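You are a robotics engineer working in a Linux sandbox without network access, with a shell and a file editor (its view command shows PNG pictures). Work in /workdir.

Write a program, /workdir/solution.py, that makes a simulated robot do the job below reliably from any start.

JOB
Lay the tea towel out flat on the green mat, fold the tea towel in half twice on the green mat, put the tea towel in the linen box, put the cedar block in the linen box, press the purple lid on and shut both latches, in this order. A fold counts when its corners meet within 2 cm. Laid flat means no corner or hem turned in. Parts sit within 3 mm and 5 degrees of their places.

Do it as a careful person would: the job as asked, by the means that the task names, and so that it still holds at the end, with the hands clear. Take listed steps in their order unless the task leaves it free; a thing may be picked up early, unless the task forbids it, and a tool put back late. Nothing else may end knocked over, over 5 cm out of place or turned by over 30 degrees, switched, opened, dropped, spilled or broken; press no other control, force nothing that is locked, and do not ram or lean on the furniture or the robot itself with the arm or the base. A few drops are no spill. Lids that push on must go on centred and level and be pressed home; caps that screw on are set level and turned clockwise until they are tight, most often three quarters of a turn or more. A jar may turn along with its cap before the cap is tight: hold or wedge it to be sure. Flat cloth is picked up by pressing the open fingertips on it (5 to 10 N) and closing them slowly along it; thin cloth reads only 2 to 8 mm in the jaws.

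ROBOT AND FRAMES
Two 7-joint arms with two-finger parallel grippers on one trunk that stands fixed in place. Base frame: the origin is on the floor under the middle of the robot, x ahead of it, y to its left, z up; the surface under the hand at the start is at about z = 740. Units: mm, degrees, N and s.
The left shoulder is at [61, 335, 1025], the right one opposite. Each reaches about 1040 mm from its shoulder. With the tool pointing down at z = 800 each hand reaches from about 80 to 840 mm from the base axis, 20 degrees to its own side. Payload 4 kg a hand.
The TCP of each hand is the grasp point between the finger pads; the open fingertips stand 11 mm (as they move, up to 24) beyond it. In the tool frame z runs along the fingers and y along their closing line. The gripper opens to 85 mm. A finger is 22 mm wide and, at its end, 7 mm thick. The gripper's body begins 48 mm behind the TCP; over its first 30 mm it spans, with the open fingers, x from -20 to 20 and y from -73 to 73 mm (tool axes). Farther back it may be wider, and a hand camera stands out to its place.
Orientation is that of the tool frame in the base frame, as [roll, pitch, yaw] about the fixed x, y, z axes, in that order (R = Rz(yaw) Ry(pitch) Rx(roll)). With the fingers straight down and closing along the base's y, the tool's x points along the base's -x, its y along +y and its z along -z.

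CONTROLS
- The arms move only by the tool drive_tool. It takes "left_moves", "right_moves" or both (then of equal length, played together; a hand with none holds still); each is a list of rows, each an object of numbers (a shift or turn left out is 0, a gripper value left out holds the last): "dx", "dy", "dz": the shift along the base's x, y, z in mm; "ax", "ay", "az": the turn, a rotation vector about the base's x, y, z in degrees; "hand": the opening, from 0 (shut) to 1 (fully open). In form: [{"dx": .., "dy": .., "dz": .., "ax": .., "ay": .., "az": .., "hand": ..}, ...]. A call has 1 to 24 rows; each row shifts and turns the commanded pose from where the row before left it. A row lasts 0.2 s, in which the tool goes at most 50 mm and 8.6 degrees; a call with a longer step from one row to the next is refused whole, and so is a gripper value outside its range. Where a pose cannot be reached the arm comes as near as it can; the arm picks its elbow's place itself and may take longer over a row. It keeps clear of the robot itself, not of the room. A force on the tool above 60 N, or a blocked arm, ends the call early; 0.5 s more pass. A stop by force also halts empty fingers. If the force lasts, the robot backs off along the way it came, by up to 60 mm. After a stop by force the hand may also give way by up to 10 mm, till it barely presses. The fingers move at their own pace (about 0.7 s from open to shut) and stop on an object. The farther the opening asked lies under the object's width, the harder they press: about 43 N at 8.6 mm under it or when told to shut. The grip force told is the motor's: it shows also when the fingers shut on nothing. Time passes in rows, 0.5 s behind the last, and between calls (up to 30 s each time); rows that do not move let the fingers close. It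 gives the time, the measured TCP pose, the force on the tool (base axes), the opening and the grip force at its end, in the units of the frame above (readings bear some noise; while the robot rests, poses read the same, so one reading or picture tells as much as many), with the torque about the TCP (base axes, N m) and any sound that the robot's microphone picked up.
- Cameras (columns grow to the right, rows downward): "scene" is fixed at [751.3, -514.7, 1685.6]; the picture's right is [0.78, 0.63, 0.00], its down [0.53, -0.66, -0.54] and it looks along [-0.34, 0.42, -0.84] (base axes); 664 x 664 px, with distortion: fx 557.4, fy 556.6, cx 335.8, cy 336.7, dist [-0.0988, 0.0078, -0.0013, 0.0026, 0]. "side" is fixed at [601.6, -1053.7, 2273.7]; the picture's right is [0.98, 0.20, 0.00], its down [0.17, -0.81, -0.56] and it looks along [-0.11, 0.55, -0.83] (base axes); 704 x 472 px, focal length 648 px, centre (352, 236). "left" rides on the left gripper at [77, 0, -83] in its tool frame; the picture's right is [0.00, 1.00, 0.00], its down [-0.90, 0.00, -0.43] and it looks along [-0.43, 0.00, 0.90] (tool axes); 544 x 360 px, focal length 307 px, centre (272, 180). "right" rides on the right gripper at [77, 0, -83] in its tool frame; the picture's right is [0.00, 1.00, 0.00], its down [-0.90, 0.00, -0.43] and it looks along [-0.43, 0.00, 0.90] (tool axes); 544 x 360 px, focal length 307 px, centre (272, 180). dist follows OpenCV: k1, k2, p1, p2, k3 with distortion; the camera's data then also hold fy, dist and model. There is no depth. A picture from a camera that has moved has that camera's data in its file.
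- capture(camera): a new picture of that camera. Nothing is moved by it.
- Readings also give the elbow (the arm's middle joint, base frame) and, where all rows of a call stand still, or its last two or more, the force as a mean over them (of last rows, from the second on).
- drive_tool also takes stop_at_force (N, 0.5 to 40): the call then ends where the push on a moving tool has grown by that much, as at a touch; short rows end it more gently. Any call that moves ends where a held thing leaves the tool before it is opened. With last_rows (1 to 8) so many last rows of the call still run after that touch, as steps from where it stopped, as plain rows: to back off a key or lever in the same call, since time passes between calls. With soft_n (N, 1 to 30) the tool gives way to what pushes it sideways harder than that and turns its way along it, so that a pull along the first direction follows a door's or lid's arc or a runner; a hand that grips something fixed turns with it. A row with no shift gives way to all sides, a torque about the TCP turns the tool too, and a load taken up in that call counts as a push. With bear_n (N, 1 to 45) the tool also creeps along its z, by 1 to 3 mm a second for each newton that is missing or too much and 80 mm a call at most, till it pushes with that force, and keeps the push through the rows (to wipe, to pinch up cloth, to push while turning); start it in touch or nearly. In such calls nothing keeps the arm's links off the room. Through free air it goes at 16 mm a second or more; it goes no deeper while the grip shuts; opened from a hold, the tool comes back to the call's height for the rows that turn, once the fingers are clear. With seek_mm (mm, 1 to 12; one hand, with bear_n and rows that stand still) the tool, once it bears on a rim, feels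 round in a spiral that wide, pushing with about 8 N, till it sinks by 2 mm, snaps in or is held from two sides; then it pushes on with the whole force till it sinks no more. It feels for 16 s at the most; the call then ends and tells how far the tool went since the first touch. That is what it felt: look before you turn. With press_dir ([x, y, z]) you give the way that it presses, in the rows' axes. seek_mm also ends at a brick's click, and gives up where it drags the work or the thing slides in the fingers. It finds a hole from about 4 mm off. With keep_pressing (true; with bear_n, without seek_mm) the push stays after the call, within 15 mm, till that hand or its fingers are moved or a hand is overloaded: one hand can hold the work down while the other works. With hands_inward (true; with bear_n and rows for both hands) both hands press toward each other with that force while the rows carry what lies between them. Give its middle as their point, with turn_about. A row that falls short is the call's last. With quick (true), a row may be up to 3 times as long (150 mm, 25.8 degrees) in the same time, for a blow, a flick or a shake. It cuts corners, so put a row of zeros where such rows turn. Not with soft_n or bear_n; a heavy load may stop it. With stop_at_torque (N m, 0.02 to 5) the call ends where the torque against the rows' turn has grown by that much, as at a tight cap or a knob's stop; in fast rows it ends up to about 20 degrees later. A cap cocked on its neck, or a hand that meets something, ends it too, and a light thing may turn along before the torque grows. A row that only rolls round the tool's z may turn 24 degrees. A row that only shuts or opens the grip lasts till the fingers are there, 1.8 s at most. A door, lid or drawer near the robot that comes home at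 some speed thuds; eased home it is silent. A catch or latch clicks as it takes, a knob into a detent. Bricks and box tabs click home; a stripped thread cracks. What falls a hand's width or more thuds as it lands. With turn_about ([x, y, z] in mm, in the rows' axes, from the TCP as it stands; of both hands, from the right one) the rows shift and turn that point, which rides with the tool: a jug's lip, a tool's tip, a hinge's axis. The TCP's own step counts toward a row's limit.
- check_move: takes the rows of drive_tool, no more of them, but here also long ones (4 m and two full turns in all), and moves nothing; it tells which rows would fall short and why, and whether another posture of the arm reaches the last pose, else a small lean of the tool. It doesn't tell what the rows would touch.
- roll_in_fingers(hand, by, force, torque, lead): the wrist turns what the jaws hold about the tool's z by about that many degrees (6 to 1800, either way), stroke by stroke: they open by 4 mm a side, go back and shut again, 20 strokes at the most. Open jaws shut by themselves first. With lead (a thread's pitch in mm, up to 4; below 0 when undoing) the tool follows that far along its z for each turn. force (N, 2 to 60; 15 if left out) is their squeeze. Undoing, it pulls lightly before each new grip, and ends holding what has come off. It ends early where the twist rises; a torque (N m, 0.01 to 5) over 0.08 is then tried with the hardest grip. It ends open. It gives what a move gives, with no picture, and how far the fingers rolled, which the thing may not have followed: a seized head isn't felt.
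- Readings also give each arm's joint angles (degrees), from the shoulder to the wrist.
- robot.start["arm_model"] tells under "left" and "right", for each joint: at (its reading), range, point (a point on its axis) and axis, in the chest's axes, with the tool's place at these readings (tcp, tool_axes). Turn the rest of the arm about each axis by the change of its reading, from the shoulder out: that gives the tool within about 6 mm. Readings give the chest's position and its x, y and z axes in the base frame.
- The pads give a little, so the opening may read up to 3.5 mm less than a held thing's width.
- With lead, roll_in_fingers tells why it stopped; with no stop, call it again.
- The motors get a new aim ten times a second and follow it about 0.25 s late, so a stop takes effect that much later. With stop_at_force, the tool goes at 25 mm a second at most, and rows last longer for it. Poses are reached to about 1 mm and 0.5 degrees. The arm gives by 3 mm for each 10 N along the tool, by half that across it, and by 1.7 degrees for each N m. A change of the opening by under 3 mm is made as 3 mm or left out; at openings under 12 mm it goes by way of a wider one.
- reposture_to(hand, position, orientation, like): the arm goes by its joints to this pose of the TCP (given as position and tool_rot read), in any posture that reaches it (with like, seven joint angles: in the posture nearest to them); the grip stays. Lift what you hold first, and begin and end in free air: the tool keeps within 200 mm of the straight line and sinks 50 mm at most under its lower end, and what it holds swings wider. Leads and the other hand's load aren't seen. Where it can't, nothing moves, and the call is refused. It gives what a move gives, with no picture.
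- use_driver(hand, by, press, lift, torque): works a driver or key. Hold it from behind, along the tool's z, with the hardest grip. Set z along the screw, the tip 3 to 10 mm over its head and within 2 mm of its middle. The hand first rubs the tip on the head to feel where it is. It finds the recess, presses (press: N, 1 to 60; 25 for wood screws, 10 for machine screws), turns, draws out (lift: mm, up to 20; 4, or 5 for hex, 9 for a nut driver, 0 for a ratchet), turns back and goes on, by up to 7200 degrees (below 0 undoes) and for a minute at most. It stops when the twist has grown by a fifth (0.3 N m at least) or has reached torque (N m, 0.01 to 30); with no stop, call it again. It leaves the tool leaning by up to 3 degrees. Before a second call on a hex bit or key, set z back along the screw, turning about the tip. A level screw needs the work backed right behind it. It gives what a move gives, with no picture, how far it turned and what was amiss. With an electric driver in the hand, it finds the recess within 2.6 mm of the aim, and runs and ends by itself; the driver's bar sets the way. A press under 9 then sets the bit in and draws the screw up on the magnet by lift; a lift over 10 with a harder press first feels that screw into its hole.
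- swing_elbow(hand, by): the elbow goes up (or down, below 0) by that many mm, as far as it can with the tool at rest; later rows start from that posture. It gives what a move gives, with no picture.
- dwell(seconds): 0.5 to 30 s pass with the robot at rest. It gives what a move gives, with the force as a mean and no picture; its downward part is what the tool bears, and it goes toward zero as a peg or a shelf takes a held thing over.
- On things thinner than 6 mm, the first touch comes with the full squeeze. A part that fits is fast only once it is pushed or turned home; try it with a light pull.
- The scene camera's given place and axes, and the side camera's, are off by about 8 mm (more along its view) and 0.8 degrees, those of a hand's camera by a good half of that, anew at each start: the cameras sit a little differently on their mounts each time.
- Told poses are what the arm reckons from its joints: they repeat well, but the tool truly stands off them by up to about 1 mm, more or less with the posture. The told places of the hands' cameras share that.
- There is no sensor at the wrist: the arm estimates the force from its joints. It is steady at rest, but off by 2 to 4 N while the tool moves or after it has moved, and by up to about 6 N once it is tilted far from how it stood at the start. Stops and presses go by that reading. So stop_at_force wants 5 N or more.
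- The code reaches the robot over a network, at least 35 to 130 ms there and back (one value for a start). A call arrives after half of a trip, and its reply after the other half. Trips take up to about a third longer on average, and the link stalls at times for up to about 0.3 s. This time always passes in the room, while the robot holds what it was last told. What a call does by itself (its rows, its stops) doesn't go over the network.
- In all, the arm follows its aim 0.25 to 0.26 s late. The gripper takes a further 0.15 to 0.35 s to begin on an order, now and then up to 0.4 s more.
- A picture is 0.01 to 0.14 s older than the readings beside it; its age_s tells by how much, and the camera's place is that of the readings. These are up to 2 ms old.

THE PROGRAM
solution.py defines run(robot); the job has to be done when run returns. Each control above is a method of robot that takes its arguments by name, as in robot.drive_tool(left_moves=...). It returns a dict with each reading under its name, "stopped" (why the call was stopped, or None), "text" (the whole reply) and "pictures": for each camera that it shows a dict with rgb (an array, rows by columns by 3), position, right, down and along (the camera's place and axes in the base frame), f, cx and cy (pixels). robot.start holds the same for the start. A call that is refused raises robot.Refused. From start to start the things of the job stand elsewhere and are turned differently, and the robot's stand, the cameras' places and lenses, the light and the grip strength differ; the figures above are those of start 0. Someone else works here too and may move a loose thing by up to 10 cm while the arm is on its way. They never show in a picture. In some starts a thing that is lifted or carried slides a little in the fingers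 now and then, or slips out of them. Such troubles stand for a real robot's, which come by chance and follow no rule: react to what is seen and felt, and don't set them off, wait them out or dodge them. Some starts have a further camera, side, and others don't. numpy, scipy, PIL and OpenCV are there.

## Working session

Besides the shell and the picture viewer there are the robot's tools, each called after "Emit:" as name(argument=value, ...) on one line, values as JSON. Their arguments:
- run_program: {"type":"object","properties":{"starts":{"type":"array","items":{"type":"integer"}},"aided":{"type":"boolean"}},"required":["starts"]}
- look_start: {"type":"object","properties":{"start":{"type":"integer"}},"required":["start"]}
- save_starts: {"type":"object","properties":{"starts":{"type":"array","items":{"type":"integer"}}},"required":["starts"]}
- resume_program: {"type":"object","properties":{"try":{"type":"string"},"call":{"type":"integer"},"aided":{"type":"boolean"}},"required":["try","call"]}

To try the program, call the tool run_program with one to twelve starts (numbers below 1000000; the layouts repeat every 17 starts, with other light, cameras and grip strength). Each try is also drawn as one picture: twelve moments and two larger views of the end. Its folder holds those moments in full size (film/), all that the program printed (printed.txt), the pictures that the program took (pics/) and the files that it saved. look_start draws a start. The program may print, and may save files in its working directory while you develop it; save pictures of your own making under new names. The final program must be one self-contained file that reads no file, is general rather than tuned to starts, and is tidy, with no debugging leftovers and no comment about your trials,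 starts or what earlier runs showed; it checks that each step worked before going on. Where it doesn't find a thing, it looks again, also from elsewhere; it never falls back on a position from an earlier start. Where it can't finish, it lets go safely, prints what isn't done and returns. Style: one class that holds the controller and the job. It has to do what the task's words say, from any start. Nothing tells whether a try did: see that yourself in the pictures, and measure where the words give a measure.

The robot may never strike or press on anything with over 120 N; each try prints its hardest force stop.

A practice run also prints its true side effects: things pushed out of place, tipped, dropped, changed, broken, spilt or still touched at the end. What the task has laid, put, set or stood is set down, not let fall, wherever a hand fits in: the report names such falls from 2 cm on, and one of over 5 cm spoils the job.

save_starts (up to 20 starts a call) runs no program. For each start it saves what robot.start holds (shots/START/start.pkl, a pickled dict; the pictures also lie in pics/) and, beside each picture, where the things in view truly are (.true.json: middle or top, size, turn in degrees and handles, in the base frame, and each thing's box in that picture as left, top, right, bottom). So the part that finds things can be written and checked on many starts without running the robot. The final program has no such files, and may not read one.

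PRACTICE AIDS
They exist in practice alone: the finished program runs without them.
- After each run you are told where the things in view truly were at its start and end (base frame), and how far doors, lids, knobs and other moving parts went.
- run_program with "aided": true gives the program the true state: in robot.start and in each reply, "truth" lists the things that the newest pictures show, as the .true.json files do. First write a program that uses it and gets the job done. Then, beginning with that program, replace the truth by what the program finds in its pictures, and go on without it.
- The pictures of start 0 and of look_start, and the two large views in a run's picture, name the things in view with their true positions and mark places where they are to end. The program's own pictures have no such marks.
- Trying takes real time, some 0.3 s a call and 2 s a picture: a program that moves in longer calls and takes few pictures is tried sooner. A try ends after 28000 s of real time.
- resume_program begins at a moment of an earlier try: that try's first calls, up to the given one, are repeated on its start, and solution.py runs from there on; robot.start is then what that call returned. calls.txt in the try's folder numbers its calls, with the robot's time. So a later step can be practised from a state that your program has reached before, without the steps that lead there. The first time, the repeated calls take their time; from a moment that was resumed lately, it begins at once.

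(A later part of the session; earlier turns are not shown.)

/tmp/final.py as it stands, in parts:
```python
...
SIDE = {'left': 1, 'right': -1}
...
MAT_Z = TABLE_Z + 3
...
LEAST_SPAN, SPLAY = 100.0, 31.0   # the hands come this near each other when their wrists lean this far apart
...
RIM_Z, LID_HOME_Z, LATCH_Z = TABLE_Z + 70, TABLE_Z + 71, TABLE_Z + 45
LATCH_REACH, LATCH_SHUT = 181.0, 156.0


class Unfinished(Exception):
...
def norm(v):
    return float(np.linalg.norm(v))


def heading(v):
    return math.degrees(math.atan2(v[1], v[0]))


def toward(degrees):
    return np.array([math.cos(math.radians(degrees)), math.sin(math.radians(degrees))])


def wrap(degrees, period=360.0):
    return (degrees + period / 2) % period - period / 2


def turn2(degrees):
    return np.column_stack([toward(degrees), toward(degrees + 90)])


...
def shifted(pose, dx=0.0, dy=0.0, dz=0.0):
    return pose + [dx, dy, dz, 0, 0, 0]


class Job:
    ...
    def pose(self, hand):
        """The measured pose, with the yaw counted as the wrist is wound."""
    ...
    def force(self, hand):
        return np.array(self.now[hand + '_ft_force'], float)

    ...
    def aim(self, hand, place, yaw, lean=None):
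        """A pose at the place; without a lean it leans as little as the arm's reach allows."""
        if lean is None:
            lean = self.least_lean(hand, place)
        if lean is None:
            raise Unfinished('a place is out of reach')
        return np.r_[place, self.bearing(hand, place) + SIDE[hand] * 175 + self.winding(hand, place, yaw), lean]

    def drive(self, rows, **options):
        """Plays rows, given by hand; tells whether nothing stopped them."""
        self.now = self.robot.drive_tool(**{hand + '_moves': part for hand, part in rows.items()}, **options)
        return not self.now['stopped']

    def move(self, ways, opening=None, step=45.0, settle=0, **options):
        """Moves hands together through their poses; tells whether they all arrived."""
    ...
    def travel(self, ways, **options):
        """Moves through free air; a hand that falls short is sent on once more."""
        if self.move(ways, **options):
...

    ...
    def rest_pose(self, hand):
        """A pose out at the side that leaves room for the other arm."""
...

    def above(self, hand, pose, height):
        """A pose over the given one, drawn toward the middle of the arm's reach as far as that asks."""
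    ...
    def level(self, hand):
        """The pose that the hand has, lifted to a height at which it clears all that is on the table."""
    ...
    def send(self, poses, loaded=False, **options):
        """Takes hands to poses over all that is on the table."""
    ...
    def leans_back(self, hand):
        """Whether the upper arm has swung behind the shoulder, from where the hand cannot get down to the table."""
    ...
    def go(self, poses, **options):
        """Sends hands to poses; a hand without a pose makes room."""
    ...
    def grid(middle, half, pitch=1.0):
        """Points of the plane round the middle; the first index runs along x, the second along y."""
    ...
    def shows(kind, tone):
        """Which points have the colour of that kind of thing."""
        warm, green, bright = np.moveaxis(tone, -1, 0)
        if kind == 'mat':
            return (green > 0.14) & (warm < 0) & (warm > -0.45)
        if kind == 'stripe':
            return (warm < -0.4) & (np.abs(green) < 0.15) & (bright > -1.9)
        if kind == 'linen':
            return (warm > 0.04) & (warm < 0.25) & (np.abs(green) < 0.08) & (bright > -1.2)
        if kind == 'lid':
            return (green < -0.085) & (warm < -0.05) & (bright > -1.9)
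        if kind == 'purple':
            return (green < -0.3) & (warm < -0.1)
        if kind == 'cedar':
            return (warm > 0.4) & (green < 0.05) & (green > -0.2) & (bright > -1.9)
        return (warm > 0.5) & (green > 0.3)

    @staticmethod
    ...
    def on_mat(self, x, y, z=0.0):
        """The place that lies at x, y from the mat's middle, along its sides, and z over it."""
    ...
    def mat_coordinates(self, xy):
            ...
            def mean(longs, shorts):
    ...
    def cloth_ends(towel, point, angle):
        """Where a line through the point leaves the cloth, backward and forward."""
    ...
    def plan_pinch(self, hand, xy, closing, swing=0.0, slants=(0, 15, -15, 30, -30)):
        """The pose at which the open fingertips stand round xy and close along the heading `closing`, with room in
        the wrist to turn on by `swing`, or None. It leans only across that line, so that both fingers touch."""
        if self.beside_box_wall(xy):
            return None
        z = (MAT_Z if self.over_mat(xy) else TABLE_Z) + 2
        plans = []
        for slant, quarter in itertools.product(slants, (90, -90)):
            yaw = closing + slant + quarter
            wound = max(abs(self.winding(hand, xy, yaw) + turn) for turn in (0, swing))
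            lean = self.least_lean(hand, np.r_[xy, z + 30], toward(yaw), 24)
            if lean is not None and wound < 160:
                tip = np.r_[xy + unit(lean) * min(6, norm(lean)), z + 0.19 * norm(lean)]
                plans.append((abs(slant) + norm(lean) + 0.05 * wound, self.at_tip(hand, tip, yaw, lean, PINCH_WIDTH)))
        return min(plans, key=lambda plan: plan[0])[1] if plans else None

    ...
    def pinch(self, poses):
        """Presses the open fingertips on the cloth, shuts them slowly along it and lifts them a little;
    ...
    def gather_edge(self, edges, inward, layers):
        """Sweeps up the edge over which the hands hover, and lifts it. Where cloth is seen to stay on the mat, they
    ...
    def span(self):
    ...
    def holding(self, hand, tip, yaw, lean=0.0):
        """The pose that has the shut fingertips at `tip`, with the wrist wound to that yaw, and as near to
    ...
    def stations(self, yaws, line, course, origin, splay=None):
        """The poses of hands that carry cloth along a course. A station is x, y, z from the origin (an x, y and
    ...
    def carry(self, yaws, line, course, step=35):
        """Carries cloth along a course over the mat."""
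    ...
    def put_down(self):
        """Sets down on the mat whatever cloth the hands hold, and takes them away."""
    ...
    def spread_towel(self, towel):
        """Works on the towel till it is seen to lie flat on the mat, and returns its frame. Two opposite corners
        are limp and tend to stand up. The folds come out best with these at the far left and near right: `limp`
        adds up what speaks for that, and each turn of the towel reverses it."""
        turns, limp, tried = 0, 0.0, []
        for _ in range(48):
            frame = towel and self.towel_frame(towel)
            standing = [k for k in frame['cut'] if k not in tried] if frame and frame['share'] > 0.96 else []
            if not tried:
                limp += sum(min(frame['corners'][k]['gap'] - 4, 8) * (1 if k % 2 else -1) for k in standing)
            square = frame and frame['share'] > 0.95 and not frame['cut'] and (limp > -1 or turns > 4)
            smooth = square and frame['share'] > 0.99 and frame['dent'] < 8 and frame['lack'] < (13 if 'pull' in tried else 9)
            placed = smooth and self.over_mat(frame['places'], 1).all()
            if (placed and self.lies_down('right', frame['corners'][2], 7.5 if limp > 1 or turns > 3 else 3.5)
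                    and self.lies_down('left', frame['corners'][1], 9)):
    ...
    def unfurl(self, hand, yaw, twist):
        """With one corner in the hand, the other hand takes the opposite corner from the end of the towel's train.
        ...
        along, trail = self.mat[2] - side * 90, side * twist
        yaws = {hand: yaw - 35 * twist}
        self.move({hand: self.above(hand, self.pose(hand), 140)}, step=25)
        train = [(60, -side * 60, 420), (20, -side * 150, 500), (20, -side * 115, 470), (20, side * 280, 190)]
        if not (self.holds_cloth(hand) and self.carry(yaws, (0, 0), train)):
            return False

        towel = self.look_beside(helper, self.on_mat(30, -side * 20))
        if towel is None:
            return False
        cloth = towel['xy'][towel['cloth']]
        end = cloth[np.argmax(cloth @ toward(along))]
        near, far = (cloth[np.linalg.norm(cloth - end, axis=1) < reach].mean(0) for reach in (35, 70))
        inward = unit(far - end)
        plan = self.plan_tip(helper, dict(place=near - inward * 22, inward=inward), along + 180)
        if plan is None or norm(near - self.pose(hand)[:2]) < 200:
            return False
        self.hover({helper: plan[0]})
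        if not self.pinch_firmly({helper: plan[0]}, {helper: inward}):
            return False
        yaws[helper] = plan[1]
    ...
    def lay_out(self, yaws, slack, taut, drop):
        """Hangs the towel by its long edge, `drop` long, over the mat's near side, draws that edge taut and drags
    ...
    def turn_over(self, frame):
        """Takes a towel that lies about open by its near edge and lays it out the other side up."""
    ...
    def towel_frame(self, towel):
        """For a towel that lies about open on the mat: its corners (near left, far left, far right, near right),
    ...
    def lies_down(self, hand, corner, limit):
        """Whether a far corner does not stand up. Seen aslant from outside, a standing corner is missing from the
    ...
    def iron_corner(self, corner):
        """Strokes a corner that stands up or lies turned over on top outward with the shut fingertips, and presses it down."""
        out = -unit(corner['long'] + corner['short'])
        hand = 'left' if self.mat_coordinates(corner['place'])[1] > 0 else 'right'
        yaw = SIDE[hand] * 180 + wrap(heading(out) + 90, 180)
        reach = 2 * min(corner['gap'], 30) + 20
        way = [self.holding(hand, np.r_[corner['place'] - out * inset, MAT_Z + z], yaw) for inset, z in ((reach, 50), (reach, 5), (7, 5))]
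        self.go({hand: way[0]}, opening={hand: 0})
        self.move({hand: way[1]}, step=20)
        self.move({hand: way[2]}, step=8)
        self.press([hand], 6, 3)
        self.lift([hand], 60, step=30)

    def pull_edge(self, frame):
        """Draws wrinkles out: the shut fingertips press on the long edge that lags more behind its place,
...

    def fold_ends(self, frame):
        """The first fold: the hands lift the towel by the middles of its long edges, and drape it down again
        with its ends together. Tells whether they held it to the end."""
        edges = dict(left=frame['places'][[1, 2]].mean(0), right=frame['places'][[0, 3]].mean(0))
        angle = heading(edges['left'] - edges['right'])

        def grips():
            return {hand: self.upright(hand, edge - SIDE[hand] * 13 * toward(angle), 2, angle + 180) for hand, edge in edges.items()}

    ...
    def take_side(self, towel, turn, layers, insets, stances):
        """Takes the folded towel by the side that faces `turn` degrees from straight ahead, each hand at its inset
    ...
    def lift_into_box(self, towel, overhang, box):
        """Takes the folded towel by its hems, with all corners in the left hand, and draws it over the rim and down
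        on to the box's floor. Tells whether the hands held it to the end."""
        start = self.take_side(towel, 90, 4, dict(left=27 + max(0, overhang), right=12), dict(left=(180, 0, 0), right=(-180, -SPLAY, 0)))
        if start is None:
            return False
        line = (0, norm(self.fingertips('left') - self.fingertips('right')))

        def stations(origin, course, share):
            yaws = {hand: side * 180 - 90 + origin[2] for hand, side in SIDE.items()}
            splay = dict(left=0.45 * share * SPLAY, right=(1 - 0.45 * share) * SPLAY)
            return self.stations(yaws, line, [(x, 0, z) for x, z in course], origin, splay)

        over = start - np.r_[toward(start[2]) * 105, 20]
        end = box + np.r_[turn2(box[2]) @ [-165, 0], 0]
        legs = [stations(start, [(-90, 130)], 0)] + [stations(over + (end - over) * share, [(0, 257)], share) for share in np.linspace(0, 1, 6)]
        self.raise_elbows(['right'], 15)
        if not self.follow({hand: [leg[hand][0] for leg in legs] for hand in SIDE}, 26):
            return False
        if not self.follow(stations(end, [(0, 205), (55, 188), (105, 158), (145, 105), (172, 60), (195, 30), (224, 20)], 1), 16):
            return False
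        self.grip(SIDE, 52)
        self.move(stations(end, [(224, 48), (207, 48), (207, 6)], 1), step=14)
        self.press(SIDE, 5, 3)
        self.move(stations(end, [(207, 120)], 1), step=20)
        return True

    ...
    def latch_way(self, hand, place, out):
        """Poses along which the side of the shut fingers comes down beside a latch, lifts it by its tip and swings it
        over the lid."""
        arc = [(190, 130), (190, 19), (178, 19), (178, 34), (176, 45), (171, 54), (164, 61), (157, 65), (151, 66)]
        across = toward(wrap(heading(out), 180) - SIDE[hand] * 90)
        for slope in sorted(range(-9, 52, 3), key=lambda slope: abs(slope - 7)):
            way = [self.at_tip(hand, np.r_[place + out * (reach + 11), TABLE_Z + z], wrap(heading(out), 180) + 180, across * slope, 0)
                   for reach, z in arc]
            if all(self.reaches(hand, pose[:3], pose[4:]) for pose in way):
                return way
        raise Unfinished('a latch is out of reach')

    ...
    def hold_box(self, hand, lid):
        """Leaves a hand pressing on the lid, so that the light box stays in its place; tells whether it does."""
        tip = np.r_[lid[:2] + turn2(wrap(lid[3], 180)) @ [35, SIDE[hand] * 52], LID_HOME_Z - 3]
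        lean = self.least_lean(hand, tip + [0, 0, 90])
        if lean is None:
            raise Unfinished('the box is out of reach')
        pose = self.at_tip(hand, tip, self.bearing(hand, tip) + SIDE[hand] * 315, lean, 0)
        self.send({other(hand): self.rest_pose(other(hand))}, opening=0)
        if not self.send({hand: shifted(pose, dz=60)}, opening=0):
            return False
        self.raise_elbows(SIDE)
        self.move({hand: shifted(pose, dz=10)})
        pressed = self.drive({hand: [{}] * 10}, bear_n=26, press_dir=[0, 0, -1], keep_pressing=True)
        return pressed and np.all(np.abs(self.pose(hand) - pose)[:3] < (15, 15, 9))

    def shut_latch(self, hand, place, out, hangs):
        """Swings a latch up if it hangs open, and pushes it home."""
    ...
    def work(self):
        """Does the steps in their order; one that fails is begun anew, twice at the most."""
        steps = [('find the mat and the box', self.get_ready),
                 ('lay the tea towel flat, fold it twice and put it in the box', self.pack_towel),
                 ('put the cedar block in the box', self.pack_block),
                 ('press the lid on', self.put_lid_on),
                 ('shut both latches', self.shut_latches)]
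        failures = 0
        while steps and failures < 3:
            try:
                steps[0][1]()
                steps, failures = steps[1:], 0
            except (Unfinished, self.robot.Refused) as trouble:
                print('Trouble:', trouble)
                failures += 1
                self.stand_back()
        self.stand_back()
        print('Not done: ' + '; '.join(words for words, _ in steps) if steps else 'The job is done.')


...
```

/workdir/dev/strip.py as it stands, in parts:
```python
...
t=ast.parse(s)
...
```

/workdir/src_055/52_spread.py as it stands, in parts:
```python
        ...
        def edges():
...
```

```bash
cd /workdir && python3 - <<'E'
def sub(f,a,b):
    s=open(f).read(); assert s.count(a)==1,(f,a); open(f,'w').write(s.replace(a,b))
sub('src/75_lid.py','(15, 15, 9))','(15, 15, 14))')
sub('src/52_spread.py','''        way = [self.holding(hand, np.r_[corner['place'] - out * inset, MAT_Z + z], yaw) for inset, z in ((reach, 50), (reach, 5), (7, 5))]
''','''        way = [self.holding(hand, np.r_[corner['place'] - out * inset, MAT_Z + z], yaw)
               for inset, z in ((reach, 50), (reach, 5), (7, 5))]
''')
sub('src/52_spread.py','''        self.go({hand: way[0]}, opening={hand: 0})
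        self.move({hand: way[1]}, step=20)
''','''        self.go({hand: self.above(hand, way[0], 60)}, opening={hand: 0})
        self.move({hand: way[:2]}, step=20)
''')
sub('src/52_spread.py','''        for _ in range(48):
''','''        while self.now['time_s'] < PATIENCE:
''')
sub('src/00_head.py','''LATCH_REACH, LATCH_SHUT = 181.0, 156.0
''','''LATCH_REACH, LATCH_SHUT = 181.0, 156.0
PATIENCE = 2400.0   # seconds after which a towel that will not lie flat is given up
''')
sub('src/80_job.py','except (Unfinished, self.robot.Refused) as trouble:','except Exception as trouble:')
E
python3 dev/strip.py /tmp/final.py; awk 'length>130{print FILENAME":"FNR": "$0}' src/*.py | grep -v "self.say"
```

```text
unused: []
long: [(223, 134), (280, 144), (490, 132), (558, 134), (691, 131), (798, 131), (941, 132), (947, 136), (948, 136), (991, 134), (1007, 140), (1026, 138), (1056, 160), (1064, 134), (1074, 132), (1091, 134), (1100, 133), (1115, 138), (1118, 136), (1185, 137), (1197, 144), (1580, 134), (1614, 144)] 1684
src/10_arms.py:127:             poses = {hand: pose for hand, pose in poses.items() if self.leans_back(hand) and (not arrived or pose[2] < TABLE_Z + 180)}
src/20_eyes.py:23:                 for block in ([(14, -4, 13, finger_length(2 * half) + 2), (15, -4, 16, -20)], [(22, -2, 24, -12), (22, -half, 72 - half, -50)]):
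src/40_towelsee.py:21:         towel = dict(xy=xy, tone=tone, cloth=cloth, area=float(cloth.sum()), middle=xy[cloth].mean(0), outline=xy[tuple(outline.T)],
src/40_towelsee.py:89:         depth = ((cv2.GaussianBlur(warm, (0, 0), 4) - warm) * ndimage.binary_erosion(towel['cloth'], iterations=6)).astype(np.float32)
src/50_cloth.py:107:         self.drive({hand: [dict(self.row(a, b), hand=float(opening / 85)) for (a, _), (b, opening) in zip(way, way[1:])] + [{}] * 3
src/50_cloth.py:222:             self.carry({hand: self.pose(hand)[3]}, (0, 0), [(0, -side * 60, self.pose(hand)[2] - MAT_Z - 24), (0, side * 150, 25)])
src/52_spread.py:146:         if not self.carry(yaws, line, [(trail * x, 20, z) for x, z in ((-170, 270), (-145, 225), (-40, 145), (70, 65), (135, 25))]):
src/52_spread.py:152:         ends = [] if towel is None else [corner for corner in towel['corners'] if corner['long'] @ toward(along) < -0.4] + towel['tips']
src/52_spread.py:153:         ends = [end for end in ends if 280 < norm(end['place'] - self.pose(hand)[:2]) < 400 and norm(end['place'] - expected[:2]) < 130]
src/52_spread.py:199:         if not (self.gather_edge(edges, {hand: end['short'] for hand, end in ends.items()}, 1) and self.lay_out(yaws, 355, 380, 235)):
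src/52_spread.py:215:             corners.append(next((bare for bare in towel['corners'] if norm(bare['place'] - tip) < 9 and bare['long'] @ long > 0.7), corner))
src/52_spread.py:235:         self.send({hand: self.aim(hand, np.r_[corner['place'] - corner['short'] * 25, MAT_Z + 90], heading(corner['short']))}, opening=85)
src/52_spread.py:267:                 edge = [(self.mat_coordinates(self.cloth_ends(frame['towel'], self.on_mat(0, ends[hand] - side * inset)[:2], self.mat[2])[int(way > 0)]), bonus)
src/52_spread.py:275:         shifts = {hand: turn2(self.mat[2]) @ [way * max(1, out - way * x), np.clip(middle, -10, 10) - middle + SIDE[hand] * spare / 2]
src/52_spread.py:287:         self.drive({hand: [{'dx': float(dx) / count, 'dy': float(dy) / count}] * count + [{}] for hand, (dx, dy) in shifts.items()},
src/54_fold.py:14:         self.move({hand: [shifted(self.pose(hand), *way * 6, 10), shifted(self.pose(hand), *way * 15, 70)] for hand in SIDE}, step=15)
src/54_fold.py:23:             return {hand: self.upright(hand, edge - SIDE[hand] * 13 * toward(angle), 2, angle + 180) for hand, edge in edges.items()}
src/54_fold.py:39:         if not (self.pinch(grips()) and self.carry(yaws, (self.span(), 0), [(0, 20, 60), (0, 50, 190), (0, crease + 295, 210)], step=30)):
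src/54_fold.py:43:         if not self.carry(yaws, line, [(0, crease + y, z) for y, z in ((260, 185), (195, 158), (120, 112), (35, 45), (0, 8))], step=25):
src/54_fold.py:112:         start = self.take_side(towel, 90, 4, dict(left=27 + max(0, overhang), right=12), dict(left=(180, 0, 0), right=(-180, -SPLAY, 0)))
src/54_fold.py:124:         legs = [stations(start, [(-90, 130)], 0)] + [stations(over + (end - over) * share, [(0, 257)], share) for share in np.linspace(0, 1, 6)]
src/75_lid.py:127:             way = [self.at_tip(hand, np.r_[place + out * (reach + 11), TABLE_Z + z], wrap(heading(out), 180) + 180, across * slope, 0)
src/75_lid.py:162:         if (self.travel({hand: [self.level(hand), shifted(way[0], dy=SIDE[hand] * 120, dz=50), shifted(way[0], dz=50), shifted(way[1], dz=75)]})
```

```bash
cd /workdir && python3 - <<'E'
def sub(f,a,b):
    f='src/'+f; s=open(f).read(); assert s.count(a)==1,(f,a); open(f,'w').write(s.replace(a,b))
sub('10_arms.py',"poses = {hand: pose for hand, pose in poses.items() if self.leans_back(hand) and (not","poses = {hand: pose for hand, pose in poses.items()\n                     if self.leans_back(hand) and (not")
sub('20_eyes.py',"(15, -4, 16, -20)], [(22,","(15, -4, 16, -20)],\n                              [(22,")
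sub('40_towelsee.py',"""middle=xy[cloth].mean(0), outline=xy[tuple(outline.T)],
                     stripes=""","""middle=xy[cloth].mean(0),
                     outline=xy[tuple(outline.T)], stripes=""")
sub('40_towelsee.py',"""        depth = ((cv2.GaussianBlur(warm, (0, 0), 4) - warm) * ndimage.binary_erosion(towel['cloth'], iterations=6)).astype(np.float32)
""","""        inside = ndimage.binary_erosion(towel['cloth'], iterations=6)
        depth = ((cv2.GaussianBlur(warm, (0, 0), 4) - warm) * inside).astype(np.float32)
""")
sub('50_cloth.py',"""hand=float(opening / 85)) for (a, _), (b, opening) in zip(way, way[1:])] + [{}] * 3
                    for hand, way in ways.items()})""","""hand=float(opening / 85))
                           for (a, _), (b, opening) in zip(way, way[1:])] + [{}] * 3 for hand, way in ways.items()})""")
sub('50_cloth.py',"""            self.carry({hand: self.pose(hand)[3]}, (0, 0), [(0, -side * 60, self.pose(hand)[2] - MAT_Z - 24), (0, side * 150, 25)])
""","""            course = [(0, -side * 60, self.pose(hand)[2] - MAT_Z - 24), (0, side * 150, 25)]
            self.carry({hand: self.pose(hand)[3]}, (0, 0), course)
""")
sub('52_spread.py',"""        if not self.carry(yaws, line, [(trail * x, 20, z) for x, z in ((-170, 270), (-145, 225), (-40, 145), (70, 65), (135, 25))]):
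""","""        course = [(trail * x, 20, z) for x, z in ((-170, 270), (-145, 225), (-40, 145), (70, 65), (135, 25))]
        if not self.carry(yaws, line, course):
""")
sub('52_spread.py',"""        ends = [] if towel is None else [corner for corner in towel['corners'] if corner['long'] @ toward(along) < -0.4] + towel['tips']
        ends = [end for end in ends if 280 < norm(end['place'] - self.pose(hand)[:2]) < 400 and norm(end['place'] - expected[:2]) < 130]
""","""        if towel is None:
            return False
        ends = [end for end in [corner for corner in towel['corners'] if corner['long'] @ toward(along) < -0.4] + towel['tips']
                if 280 < norm(end['place'] - self.pose(hand)[:2]) < 400 and norm(end['place'] - expected[:2]) < 130]
""")
sub('52_spread.py',"""        if not (self.gather_edge(edges, {hand: end['short'] for hand, end in ends.items()}, 1) and self.lay_out(yaws, 355, 380, 235)):
""","""        inward = {hand: end['short'] for hand, end in ends.items()}
        if not (self.gather_edge(edges, inward, 1) and self.lay_out(yaws, 355, 380, 235)):
""")
sub('52_spread.py',"""            corners.append(next((bare for bare in towel['corners'] if norm(bare['place'] - tip) < 9 and bare['long'] @ long > 0.7), corner))
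""","""            corners.append(next((bare for bare in towel['corners']
                                 if norm(bare['place'] - tip) < 9 and bare['long'] @ long > 0.7), corner))
""")
sub('52_spread.py',"""        self.send({hand: self.aim(hand, np.r_[corner['place'] - corner['short'] * 25, MAT_Z + 90], heading(corner['short']))}, opening=85)
""","""        outside = np.r_[corner['place'] - corner['short'] * 25, MAT_Z + 90]
        self.send({hand: self.aim(hand, outside, heading(corner['short']))}, opening=85)
""")
sub('52_spread.py',"""        plans = []
        for way in (1, -1):
            spots = {}
            for hand, side in SIDE.items():
                edge = [(self.mat_coordinates(self.cloth_ends(frame['towel'], self.on_mat(0, ends[hand] - side * inset)[:2], self.mat[2])[int(way > 0)]), bonus)
                        for inset, bonus in ((15, 0), (45, 2), (80, 4), (110, 1))]
""","""
        def edge_at(y, way):
            return self.mat_coordinates(self.cloth_ends(frame['towel'], self.on_mat(0, y)[:2], self.mat[2])[int(way > 0)])

        plans = []
        for way in (1, -1):
            spots = {}
            for hand, side in SIDE.items():
                edge = [(edge_at(ends[hand] - side * inset, way), bonus)
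                        for inset, bonus in ((15, 0), (45, 2), (80, 4), (110, 1))]
""")
sub('52_spread.py',"""        shifts = {hand: turn2(self.mat[2]) @ [way * max(1, out - way * x), np.clip(middle, -10, 10) - middle + SIDE[hand] * spare / 2]
""","""        aside = np.clip(middle, -10, 10) - middle
        shifts = {hand: turn2(self.mat[2]) @ [way * max(1, out - way * x), aside + SIDE[hand] * spare / 2]
""")
sub('52_spread.py',"""        self.drive({hand: [{'dx': float(dx) / count, 'dy': float(dy) / count}] * count + [{}] for hand, (dx, dy) in shifts.items()},
                   bear_n=7, press_dir=[0, 0, -1])
""","""        self.drive({hand: [{'dx': float(dx) / count, 'dy': float(dy) / count}] * count + [{}]
                    for hand, (dx, dy) in shifts.items()}, bear_n=7, press_dir=[0, 0, -1])
""")
sub('54_fold.py',"shifted(self.pose(hand), *way * 15, 70)] for hand in SIDE}","shifted(self.pose(hand), *way * 15, 70)]\n                   for hand in SIDE}")
sub('54_fold.py',"2, angle + 180) for hand, edge in edges.items()}","2, angle + 180)\n                    for hand, edge in edges.items()}")
sub('54_fold.py',"""        if not (self.pinch(grips()) and self.carry(yaws, (self.span(), 0), [(0, 20, 60), (0, 50, 190), (0, crease + 295, 210)], step=30)):
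""","""        up = [(0, 20, 60), (0, 50, 190), (0, crease + 295, 210)]
        down = [(0, crease + y, z) for y, z in ((260, 185), (195, 158), (120, 112), (35, 45), (0, 8))]
        if not (self.pinch(grips()) and self.carry(yaws, (self.span(), 0), up, step=30)):
""")
sub('54_fold.py',"""        if not self.carry(yaws, line, [(0, crease + y, z) for y, z in ((260, 185), (195, 158), (120, 112), (35, 45), (0, 8))], step=25):
""","""        if not self.carry(yaws, line, down, step=25):
""")
sub('54_fold.py',"""        start = self.take_side(towel, 90, 4, dict(left=27 + max(0, overhang), right=12), dict(left=(180, 0, 0), right=(-180, -SPLAY, 0)))
""","""        stances = dict(left=(180, 0, 0), right=(-180, -SPLAY, 0))
        start = self.take_side(towel, 90, 4, dict(left=27 + max(0, overhang), right=12), stances)
""")
sub('54_fold.py',"""        legs = [stations(start, [(-90, 130)], 0)] + [stations(over""","""        legs = [stations(start, [(-90, 130)], 0)]
        legs += [stations(over""")
sub('54_fold.py',"""        on to the box's floor. Tells whether the hands held it to the end.""","""        on to the box's floor, where the fingers pat the hems flat. Tells whether the hands held it to the end.""")
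sub('75_lid.py',"""        across = toward(wrap(heading(out), 180) - SIDE[hand] * 90)
""","""        angle = wrap(heading(out), 180)
        across = toward(angle - SIDE[hand] * 90)
""")
sub('75_lid.py',"wrap(heading(out), 180) + 180, across * slope, 0)","angle + 180, across * slope, 0)")
sub('75_lid.py',"""        if (self.travel({hand: [self.level(hand), shifted(way[0], dy=SIDE[hand] * 120, dz=50), shifted(way[0], dz=50), shifted(way[1], dz=75)]})
                and self.move({hand: way[1] if hangs else way[-3]}, step=5, stop_at_force=8)):
""","""        approach = [shifted(way[0], dy=SIDE[hand] * 120, dz=50), shifted(way[0], dz=50), shifted(way[1], dz=75)]
        if (self.travel({hand: [self.level(hand), *approach]})
                and self.move({hand: way[1] if hangs else way[-3]}, step=5, stop_at_force=8)):
""")
E
python3 dev/strip.py /tmp/final.py; python3 -m pyflakes /tmp/final.py 2>&1 | head; cat /tmp/m.py | head -40; grep -n "force(\|'ball'\|self.shows(" /tmp/final.py | grep -v "'mat'\|'stripe'\|'lid'\|'purple'\|'linen'"; grep -n "patches(" /tmp/final.py | cut -c1-120; grep -n "print\|#" /tmp/final.py | grep -v "\-\-\-\-" | cut -c1-160
```

```text
unused: []
long: [] 1707
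python3.13: No module named pyflakes
import sys; sys.path.insert(0,'/workdir/dev')
from mock import *
Mock.peek=lambda s,*a:0
for mat in ([390,-20,0],[490,30,0],[390,30,0],[490,-20,0]):
    j=Mock(mat); print(mat); c=np.clip(-120-mat[1],-140,-100)
    j.T=rect(j,j.mat[:2]+[0,c+100],(282,203)); print(j.fold_sides(j.T)); j.trace('f2')
    j.T=rect(j,j.mat[:2]+[-68,c+100],(144,204)); print(j.lift_into_box(j.T,5,j.mat+[35,-348,0]))
111:    def force(self, hand):
1283:        for blob in self.blobs(self.shows(kind, tone) & seen, 3 if near is None else 5):
1276:    def patches(self, picture, kind, z, near=None, half=230):
1292:        for patch in self.patches(picture, 'cedar', z + BLOCK_SIZE[2] * 0.6, near, half):
1300:        for patch in self.patches(picture, 'lid', TABLE_Z + 30, near, half):
1358:        latches = [patch for patch in self.patches(picture, 'purple', LATCH_Z, near, half)
1464:                   for patch in self.patches(picture, 'cedar', TABLE_Z + 30, box))
24:SWEEPS = {1: (48.0, 1.0), 2: (48.0, 2.0), 4: (67.0, 4.0)}   # by layers: the opening, and the inner finger's height
25:LEAST_SPAN, SPLAY = 100.0, 31.0   # the hands come this near each other when their wrists lean this far apart
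30:PATIENCE = 2400.0   # seconds after which a towel that will not lie flat is given up
1131:        crease = np.clip(-120 - self.mat[1], -140, -100)   # where both hands will reach the hems
1698:                print('Trouble:', trouble)
1702:        print('Not done: ' + '; '.join(words for words, _ in steps) if steps else 'The job is done.')grep: warning: stray \ before -
grep: warning: stray \ before -
grep: warning: stray \ before -
```

```bash
cd /workdir && python3 - <<'E'
def sub(f,a,b):
    f='src/'+f; s=open(f).read(); assert s.count(a)==1,(f,a); open(f,'w').write(s.replace(a,b))
sub('10_arms.py',"""    def force(self, hand):
        return np.array(self.now[hand + '_ft_force'], float)

""","")
sub('20_eyes.py',"""        if kind == 'cedar':
            return (warm > 0.4) & (green < 0.05) & (green > -0.2) & (bright > -1.9)
        return (warm > 0.5) & (green > 0.3)
""","""        if kind == 'cedar':
            return (warm > 0.4) & (green < 0.05) & (green > -0.2) & (bright > -1.9)
        raise ValueError(kind)
""")
E
python3 dev/strip.py /tmp/final.py; python3 - <<'E'
import symtable,builtins,re,ast
src=open('/tmp/final.py').read(); top=symtable.symtable(src,'f','exec'); G={s.get_name() for s in top.get_symbols() if s.is_assigned() or s.is_imported() or s.is_namespace()}|set(dir(builtins))
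def walk(t):
    for s in t.get_symbols():
        if s.is_global() and s.get_name() not in G: print('undefined',t.get_name(),s.get_name())
        if t.get_type()=='function' and s.is_local() and s.is_assigned() and not s.is_referenced() and s.get_name() not in('_',) and not any(s.get_name() in [x.get_name() for x in c.get_symbols()] for c in t.get_children()): print('unused',t.get_name(),s.get_name())
    for c in t.get_children(): walk(c)
walk(top)
defs=set(re.findall(r'def (\w+)',src))|set(re.findall(r'self\.(\w+)(?:, self\.\w+)? =',src))
print(set(re.findall(r'self\.(\w+)',src))-defs)
E
cat dev/mock.py; sed -n 1,12p dev/off.py
```

```text
unused: []
long: [] 1704
unused move leg
unused move first
unused develop side
unused blobs labels
unused find_mat x
unused calibrate x
unused calibrate y
unused calibrate height
unused calibrate yaw
unused calibrate tilt
unused calibrate ring
unused fit_mat points
unused fit_mat normals
unused match hem
unused pinch rows
unused pinch_firmly depth
unused gather_edge depth
unused through way
unused unroll_hem steps
unused draw_taut way
unused stations yaw
unused follow place
unused follow ahead
unused iron_corner yaw
unused pull_edge ends
unused pull_edge edge_at
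unused pull_edge side
unused pull_edge spare
unused pull_edge aside
unused slide count
unused take_side reach
unused take_side length
unused through tip
unused through pose
unused lift_into_box over
unused lift_into_box legs
unused misses start
unused misses ways
unused plan_block height
unused find_lid hand
unused measure_box hand
unused latch_way across
set()
import sys; sys.path.insert(0,'/workdir/dev')
from off import *
class Mock(Job):
    def __init__(s,mat):
        Job.__init__(s,types.SimpleNamespace(start=pickle.load(open('/workdir/shots/0/start.pkl','rb')))); s.mat=np.array(mat,float); s.P={h:s.rest_pose(h) for h in SIDE}; s.log=[]; s.places['box']=s.mat+[35,-348,0]
    def pose(s,h): return s.P[h].copy()
    def move(s,ways,*a,**o):
        for h,w in ways.items():
            for p in np.atleast_2d(w):
                if not s.reaches(h,p[:3],p[4:]): print('   NOREACH',h,p.round())
                wd=SIDE[h]*(p[3]-s.bearing(h,p))
                if not 8<wd<345: print('   WOUND',h,p.round(),round(wd))
            s.P[h]=np.atleast_2d(w)[-1].astype(float)
        return True
    def drive(s,rows,**o): return True
    def send(s,p,**o): return s.move(p)
    def sweep(s,ways): s.move({h:w[-1][0] for h,w in ways.items()})
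    def holds_cloth(s,h): return True
    def raise_elbows(s,*a): pass
    def layer_left(s,*a): return False
    def look_close(s,h): return s.T
    def corner_again(s,h,c,w): return c
    def draw_taut(s,l): return l
    def peek(s,t): pass
    def say(s,*a): pass
    def trace(s,t,*a): print(' ',t,*[s.P[h].round().astype(int).tolist() for h in SIDE])
def rect(j,mid,size):
    xy=j.grid(j.mat[:2],(230,290)); c=np.all(np.abs(xy-mid)<np.array(size)/2,axis=2); o=xy[c&~ndimage.binary_erosion(c)]
    return dict(xy=xy,cloth=c,outline=o,area=c.sum(),hidden=np.zeros(len(o),bool),corners=[])
if __name__=='__main__':
  for mat in ((390,-20,0),(390,30,0),(490,-20,0),(490,30,0)):
    j=Mock(mat); j.variant=1; print(mat); j.T=rect(j,j.mat[:2]+[-72,-17-40*(mat[1]>0)],(144,204)); print(j.lift_into_box(j.T,j.mat+[35,-348,0]))
    j=Mock(mat); j.trace=lambda *a:0; j.T=rect(j,j.mat[:2]+[0,-17-40*(mat[1]>0)],(284,204)); print(j.fold_sides(j.T))
    j=Mock(mat); j.trace=lambda *a:0; j.T=rect(j,j.mat[:2]+[-8,0],(276,394)); j.turn_over(j.towel_frame(j.T)); print(j.P['left'].round())
    j=Mock(mat); j.T=rect(j,j.mat[:2]+[-8,0],(276,394)); j.shoot=lambda h: print('   ',h,j.P[h].round()); j.see_towel=lambda *a: None; j.lies_down('right',j.towel_frame(j.T)['corners'][2],5); j.lies_down('left',j.towel_frame(j.T)['corners'][1],5)
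    j=Mock(mat); j.pinch=lambda p: j.move(p); j.put_down=lambda: 0; j.shake_out(dict(middle=j.mat[:2]+[-72,-40]))
import sys,glob,pickle,types; sys.path.insert(0,'/workdir'); sys.path.insert(0,'/workdir/dev')
from vis import *
from caps import caps
src=''.join(open(f).read() for f in sorted(glob.glob('/workdir/src/*.py')))
ns={}; exec(compile(src,'sol','exec'),ns); globals().update({k:v for k,v in ns.items() if not k.startswith('__')})
def job(start=0):
    r=types.SimpleNamespace(start=pickle.load(open(f'/workdir/shots/{start%17}/start.pkl','rb')))
    return Job(r)
def dev(j,c):
    j.now=c['last']
    for k in ('white','mount_error','mat','mat_size'):
        if c.get(k) is not None and len(c[k]): setattr(j,k,dict(c[k]) if isinstance(c[k],dict) else c[k])
```

```bash
cd /workdir && cat > /tmp/eq.py <<'E'
import sys,glob,pickle,types,re,numpy as np
from scipy import ndimage
def load(src):
    ns={}; exec(src,ns); return ns
def trial(ns,mat):
    SIDE=ns['SIDE']; log=[]
    class M(ns['Job']):
        def pose(s,h): return s.P[h].copy()
        def move(s,ways,*a,**o):
            for h,w in ways.items():
                for p in np.atleast_2d(w): log.append((h,np.round(p,1).tolist()))
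                s.P[h]=np.atleast_2d(w)[-1].astype(float)
            return True
        def drive(s,rows,**o): log.append((str(rows),str(o))); return True
        def send(s,p,**o): return s.move(p)
        def holds_cloth(s,h): return True
        def raise_elbows(s,*a): pass
        def layer_left(s,*a): return False
        def look_close(s,h): return s.T
        def corner_again(s,h,c,w): return c
        def draw_taut(s,l): return l
        def shoot(s,h): return None
        def see_towel(s,*a): return None
        def middle_line(s,t,n,a): return n,a
        peek=say=trace=lambda *a:0
    def new():
        j=M(types.SimpleNamespace(start=pickle.load(open('/workdir/shots/0/start.pkl','rb')))); j.mat=np.array(mat,float); j.P={h:j.rest_pose(h) for h in SIDE}; j.places['box']=j.mat+[35,-348,0]
        xy=j.grid(j.mat[:2],(230,290)); c=np.all(np.abs(xy-j.mat[:2]-[-8,3])<np.array((276,394))/2,axis=2); o=xy[c&~ndimage.binary_erosion(c)]
        j.T=dict(xy=xy,cloth=c,outline=o,area=c.sum(),hidden=np.zeros(len(o),bool),corners=[]); return j
    out={}
    def t(name,f):
        log.clear(); j=new(); f(j); out[name]=list(log)
    t('fold_ends',lambda j:j.fold_ends(j.towel_frame(j.T))); t('pull',lambda j:j.pull_edge(j.towel_frame(j.T))); t('turn',lambda j:j.turn_over(j.towel_frame(j.T)))
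    t('lies',lambda j:j.lies_down('right',j.towel_frame(j.T)['corners'][2],5)); t('iron',lambda j:j.iron_corner(j.towel_frame(j.T)['corners'][3]))
    t('latch',lambda j:[j.shut_latch('right',j.places['box'][:2],np.array([k,0.]),True) for k in(1,-1)])
    def pd(j): j.holds_cloth=lambda h:h=='left'; j.put_down()
    t('put',pd)
    def un(j):
        j.look_beside=lambda h,p: dict(j.T,tips=[dict(place=p[:2]+[3,0],inward=np.array([-.6,.8]))]); j.P['left']=j.aim('left',[600,100,780],180); j.unfurl('left',180,1)
    t('unfurl',un)
    return out
a=load(''.join(open(f).read() for f in sorted(glob.glob('/workdir/src_077/*.py')))); b=load(open('/tmp/final.py').read())
for mat in ([390,-20,0],[490,30,0]):
    A,B=trial(a,mat),trial(b,mat); print({k:(A[k]==B[k],len(B[k])) for k in A})
print(B['iron'][:5])
E
python3 /tmp/eq.py && python3 dev/strip.py solution.py && cp solution.py final_084.py && cp -r src src_084; tail -42 solution.py
```

```text
{'fold_ends': (True, 35), 'pull': (True, 10), 'turn': (True, 32), 'lies': (True, 1), 'iron': (False, 7), 'latch': (True, 22), 'put': (True, 5), 'unfurl': (True, 61)}
{'fold_ends': (True, 35), 'pull': (True, 10), 'turn': (True, 32), 'lies': (True, 1), 'iron': (False, 7), 'latch': (True, 22), 'put': (True, 5), 'unfurl': (True, 61)}
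[('left', [430.0, 600.0, 990.0, 200.0, 0.0, 0.0]), ('right', [359.1, -148.9, 877.1, -225.0, 0.0, 0.0]), ('right', [359.1, -148.9, 817.1, -225.0, 0.0, 0.0]), ('right', [359.1, -148.9, 772.1, -225.0, 0.0, 0.0]), ('right', [349.9, -158.1, 772.1, -225.0, 0.0, 0.0])]
unused: []
long: [] 1704
                    self.shut_latch(hand, place, out, reach > LATCH_SHUT)
                    self.travel({hand: shifted(self.pose(hand), dy=SIDE[hand] * 150)})
            self.lift([other(hand)], 70)
            self.send({other(hand): self.rest_pose(other(hand))})
        raise Unfinished('the latches are not both shut')

    # ---------------------------------------------------------------- the whole job

    def get_ready(self):
        self.find_mat()
        self.calibrate()
        self.find_box()

    def stand_back(self):
        """Sets down whatever the hands hold, and takes them away."""
        for hand in SIDE:
            if self.opening(hand) > 0.6 and self.now[hand + '_gripper_force'] > 2:
                self.let_go(hand, self.opening(hand) + 25)
        self.go({})

    def work(self):
        """Does the steps in their order; one that fails is begun anew, twice at the most."""
        steps = [('find the mat and the box', self.get_ready),
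                 ('lay the tea towel flat, fold it twice and put it in the box', self.pack_towel),
                 ('put the cedar block in the box', self.pack_block),
                 ('press the lid on', self.put_lid_on),
                 ('shut both latches', self.shut_latches)]
        failures = 0
        while steps and failures < 3:
            try:
                steps[0][1]()
                steps, failures = steps[1:], 0
            except Exception as trouble:
                print('Trouble:', trouble)
                failures += 1
                self.stand_back()
        self.stand_back()
        print('Not done: ' + '; '.join(words for words, _ in steps) if steps else 'The job is done.')


def run(robot):
    Job(robot).work()
```

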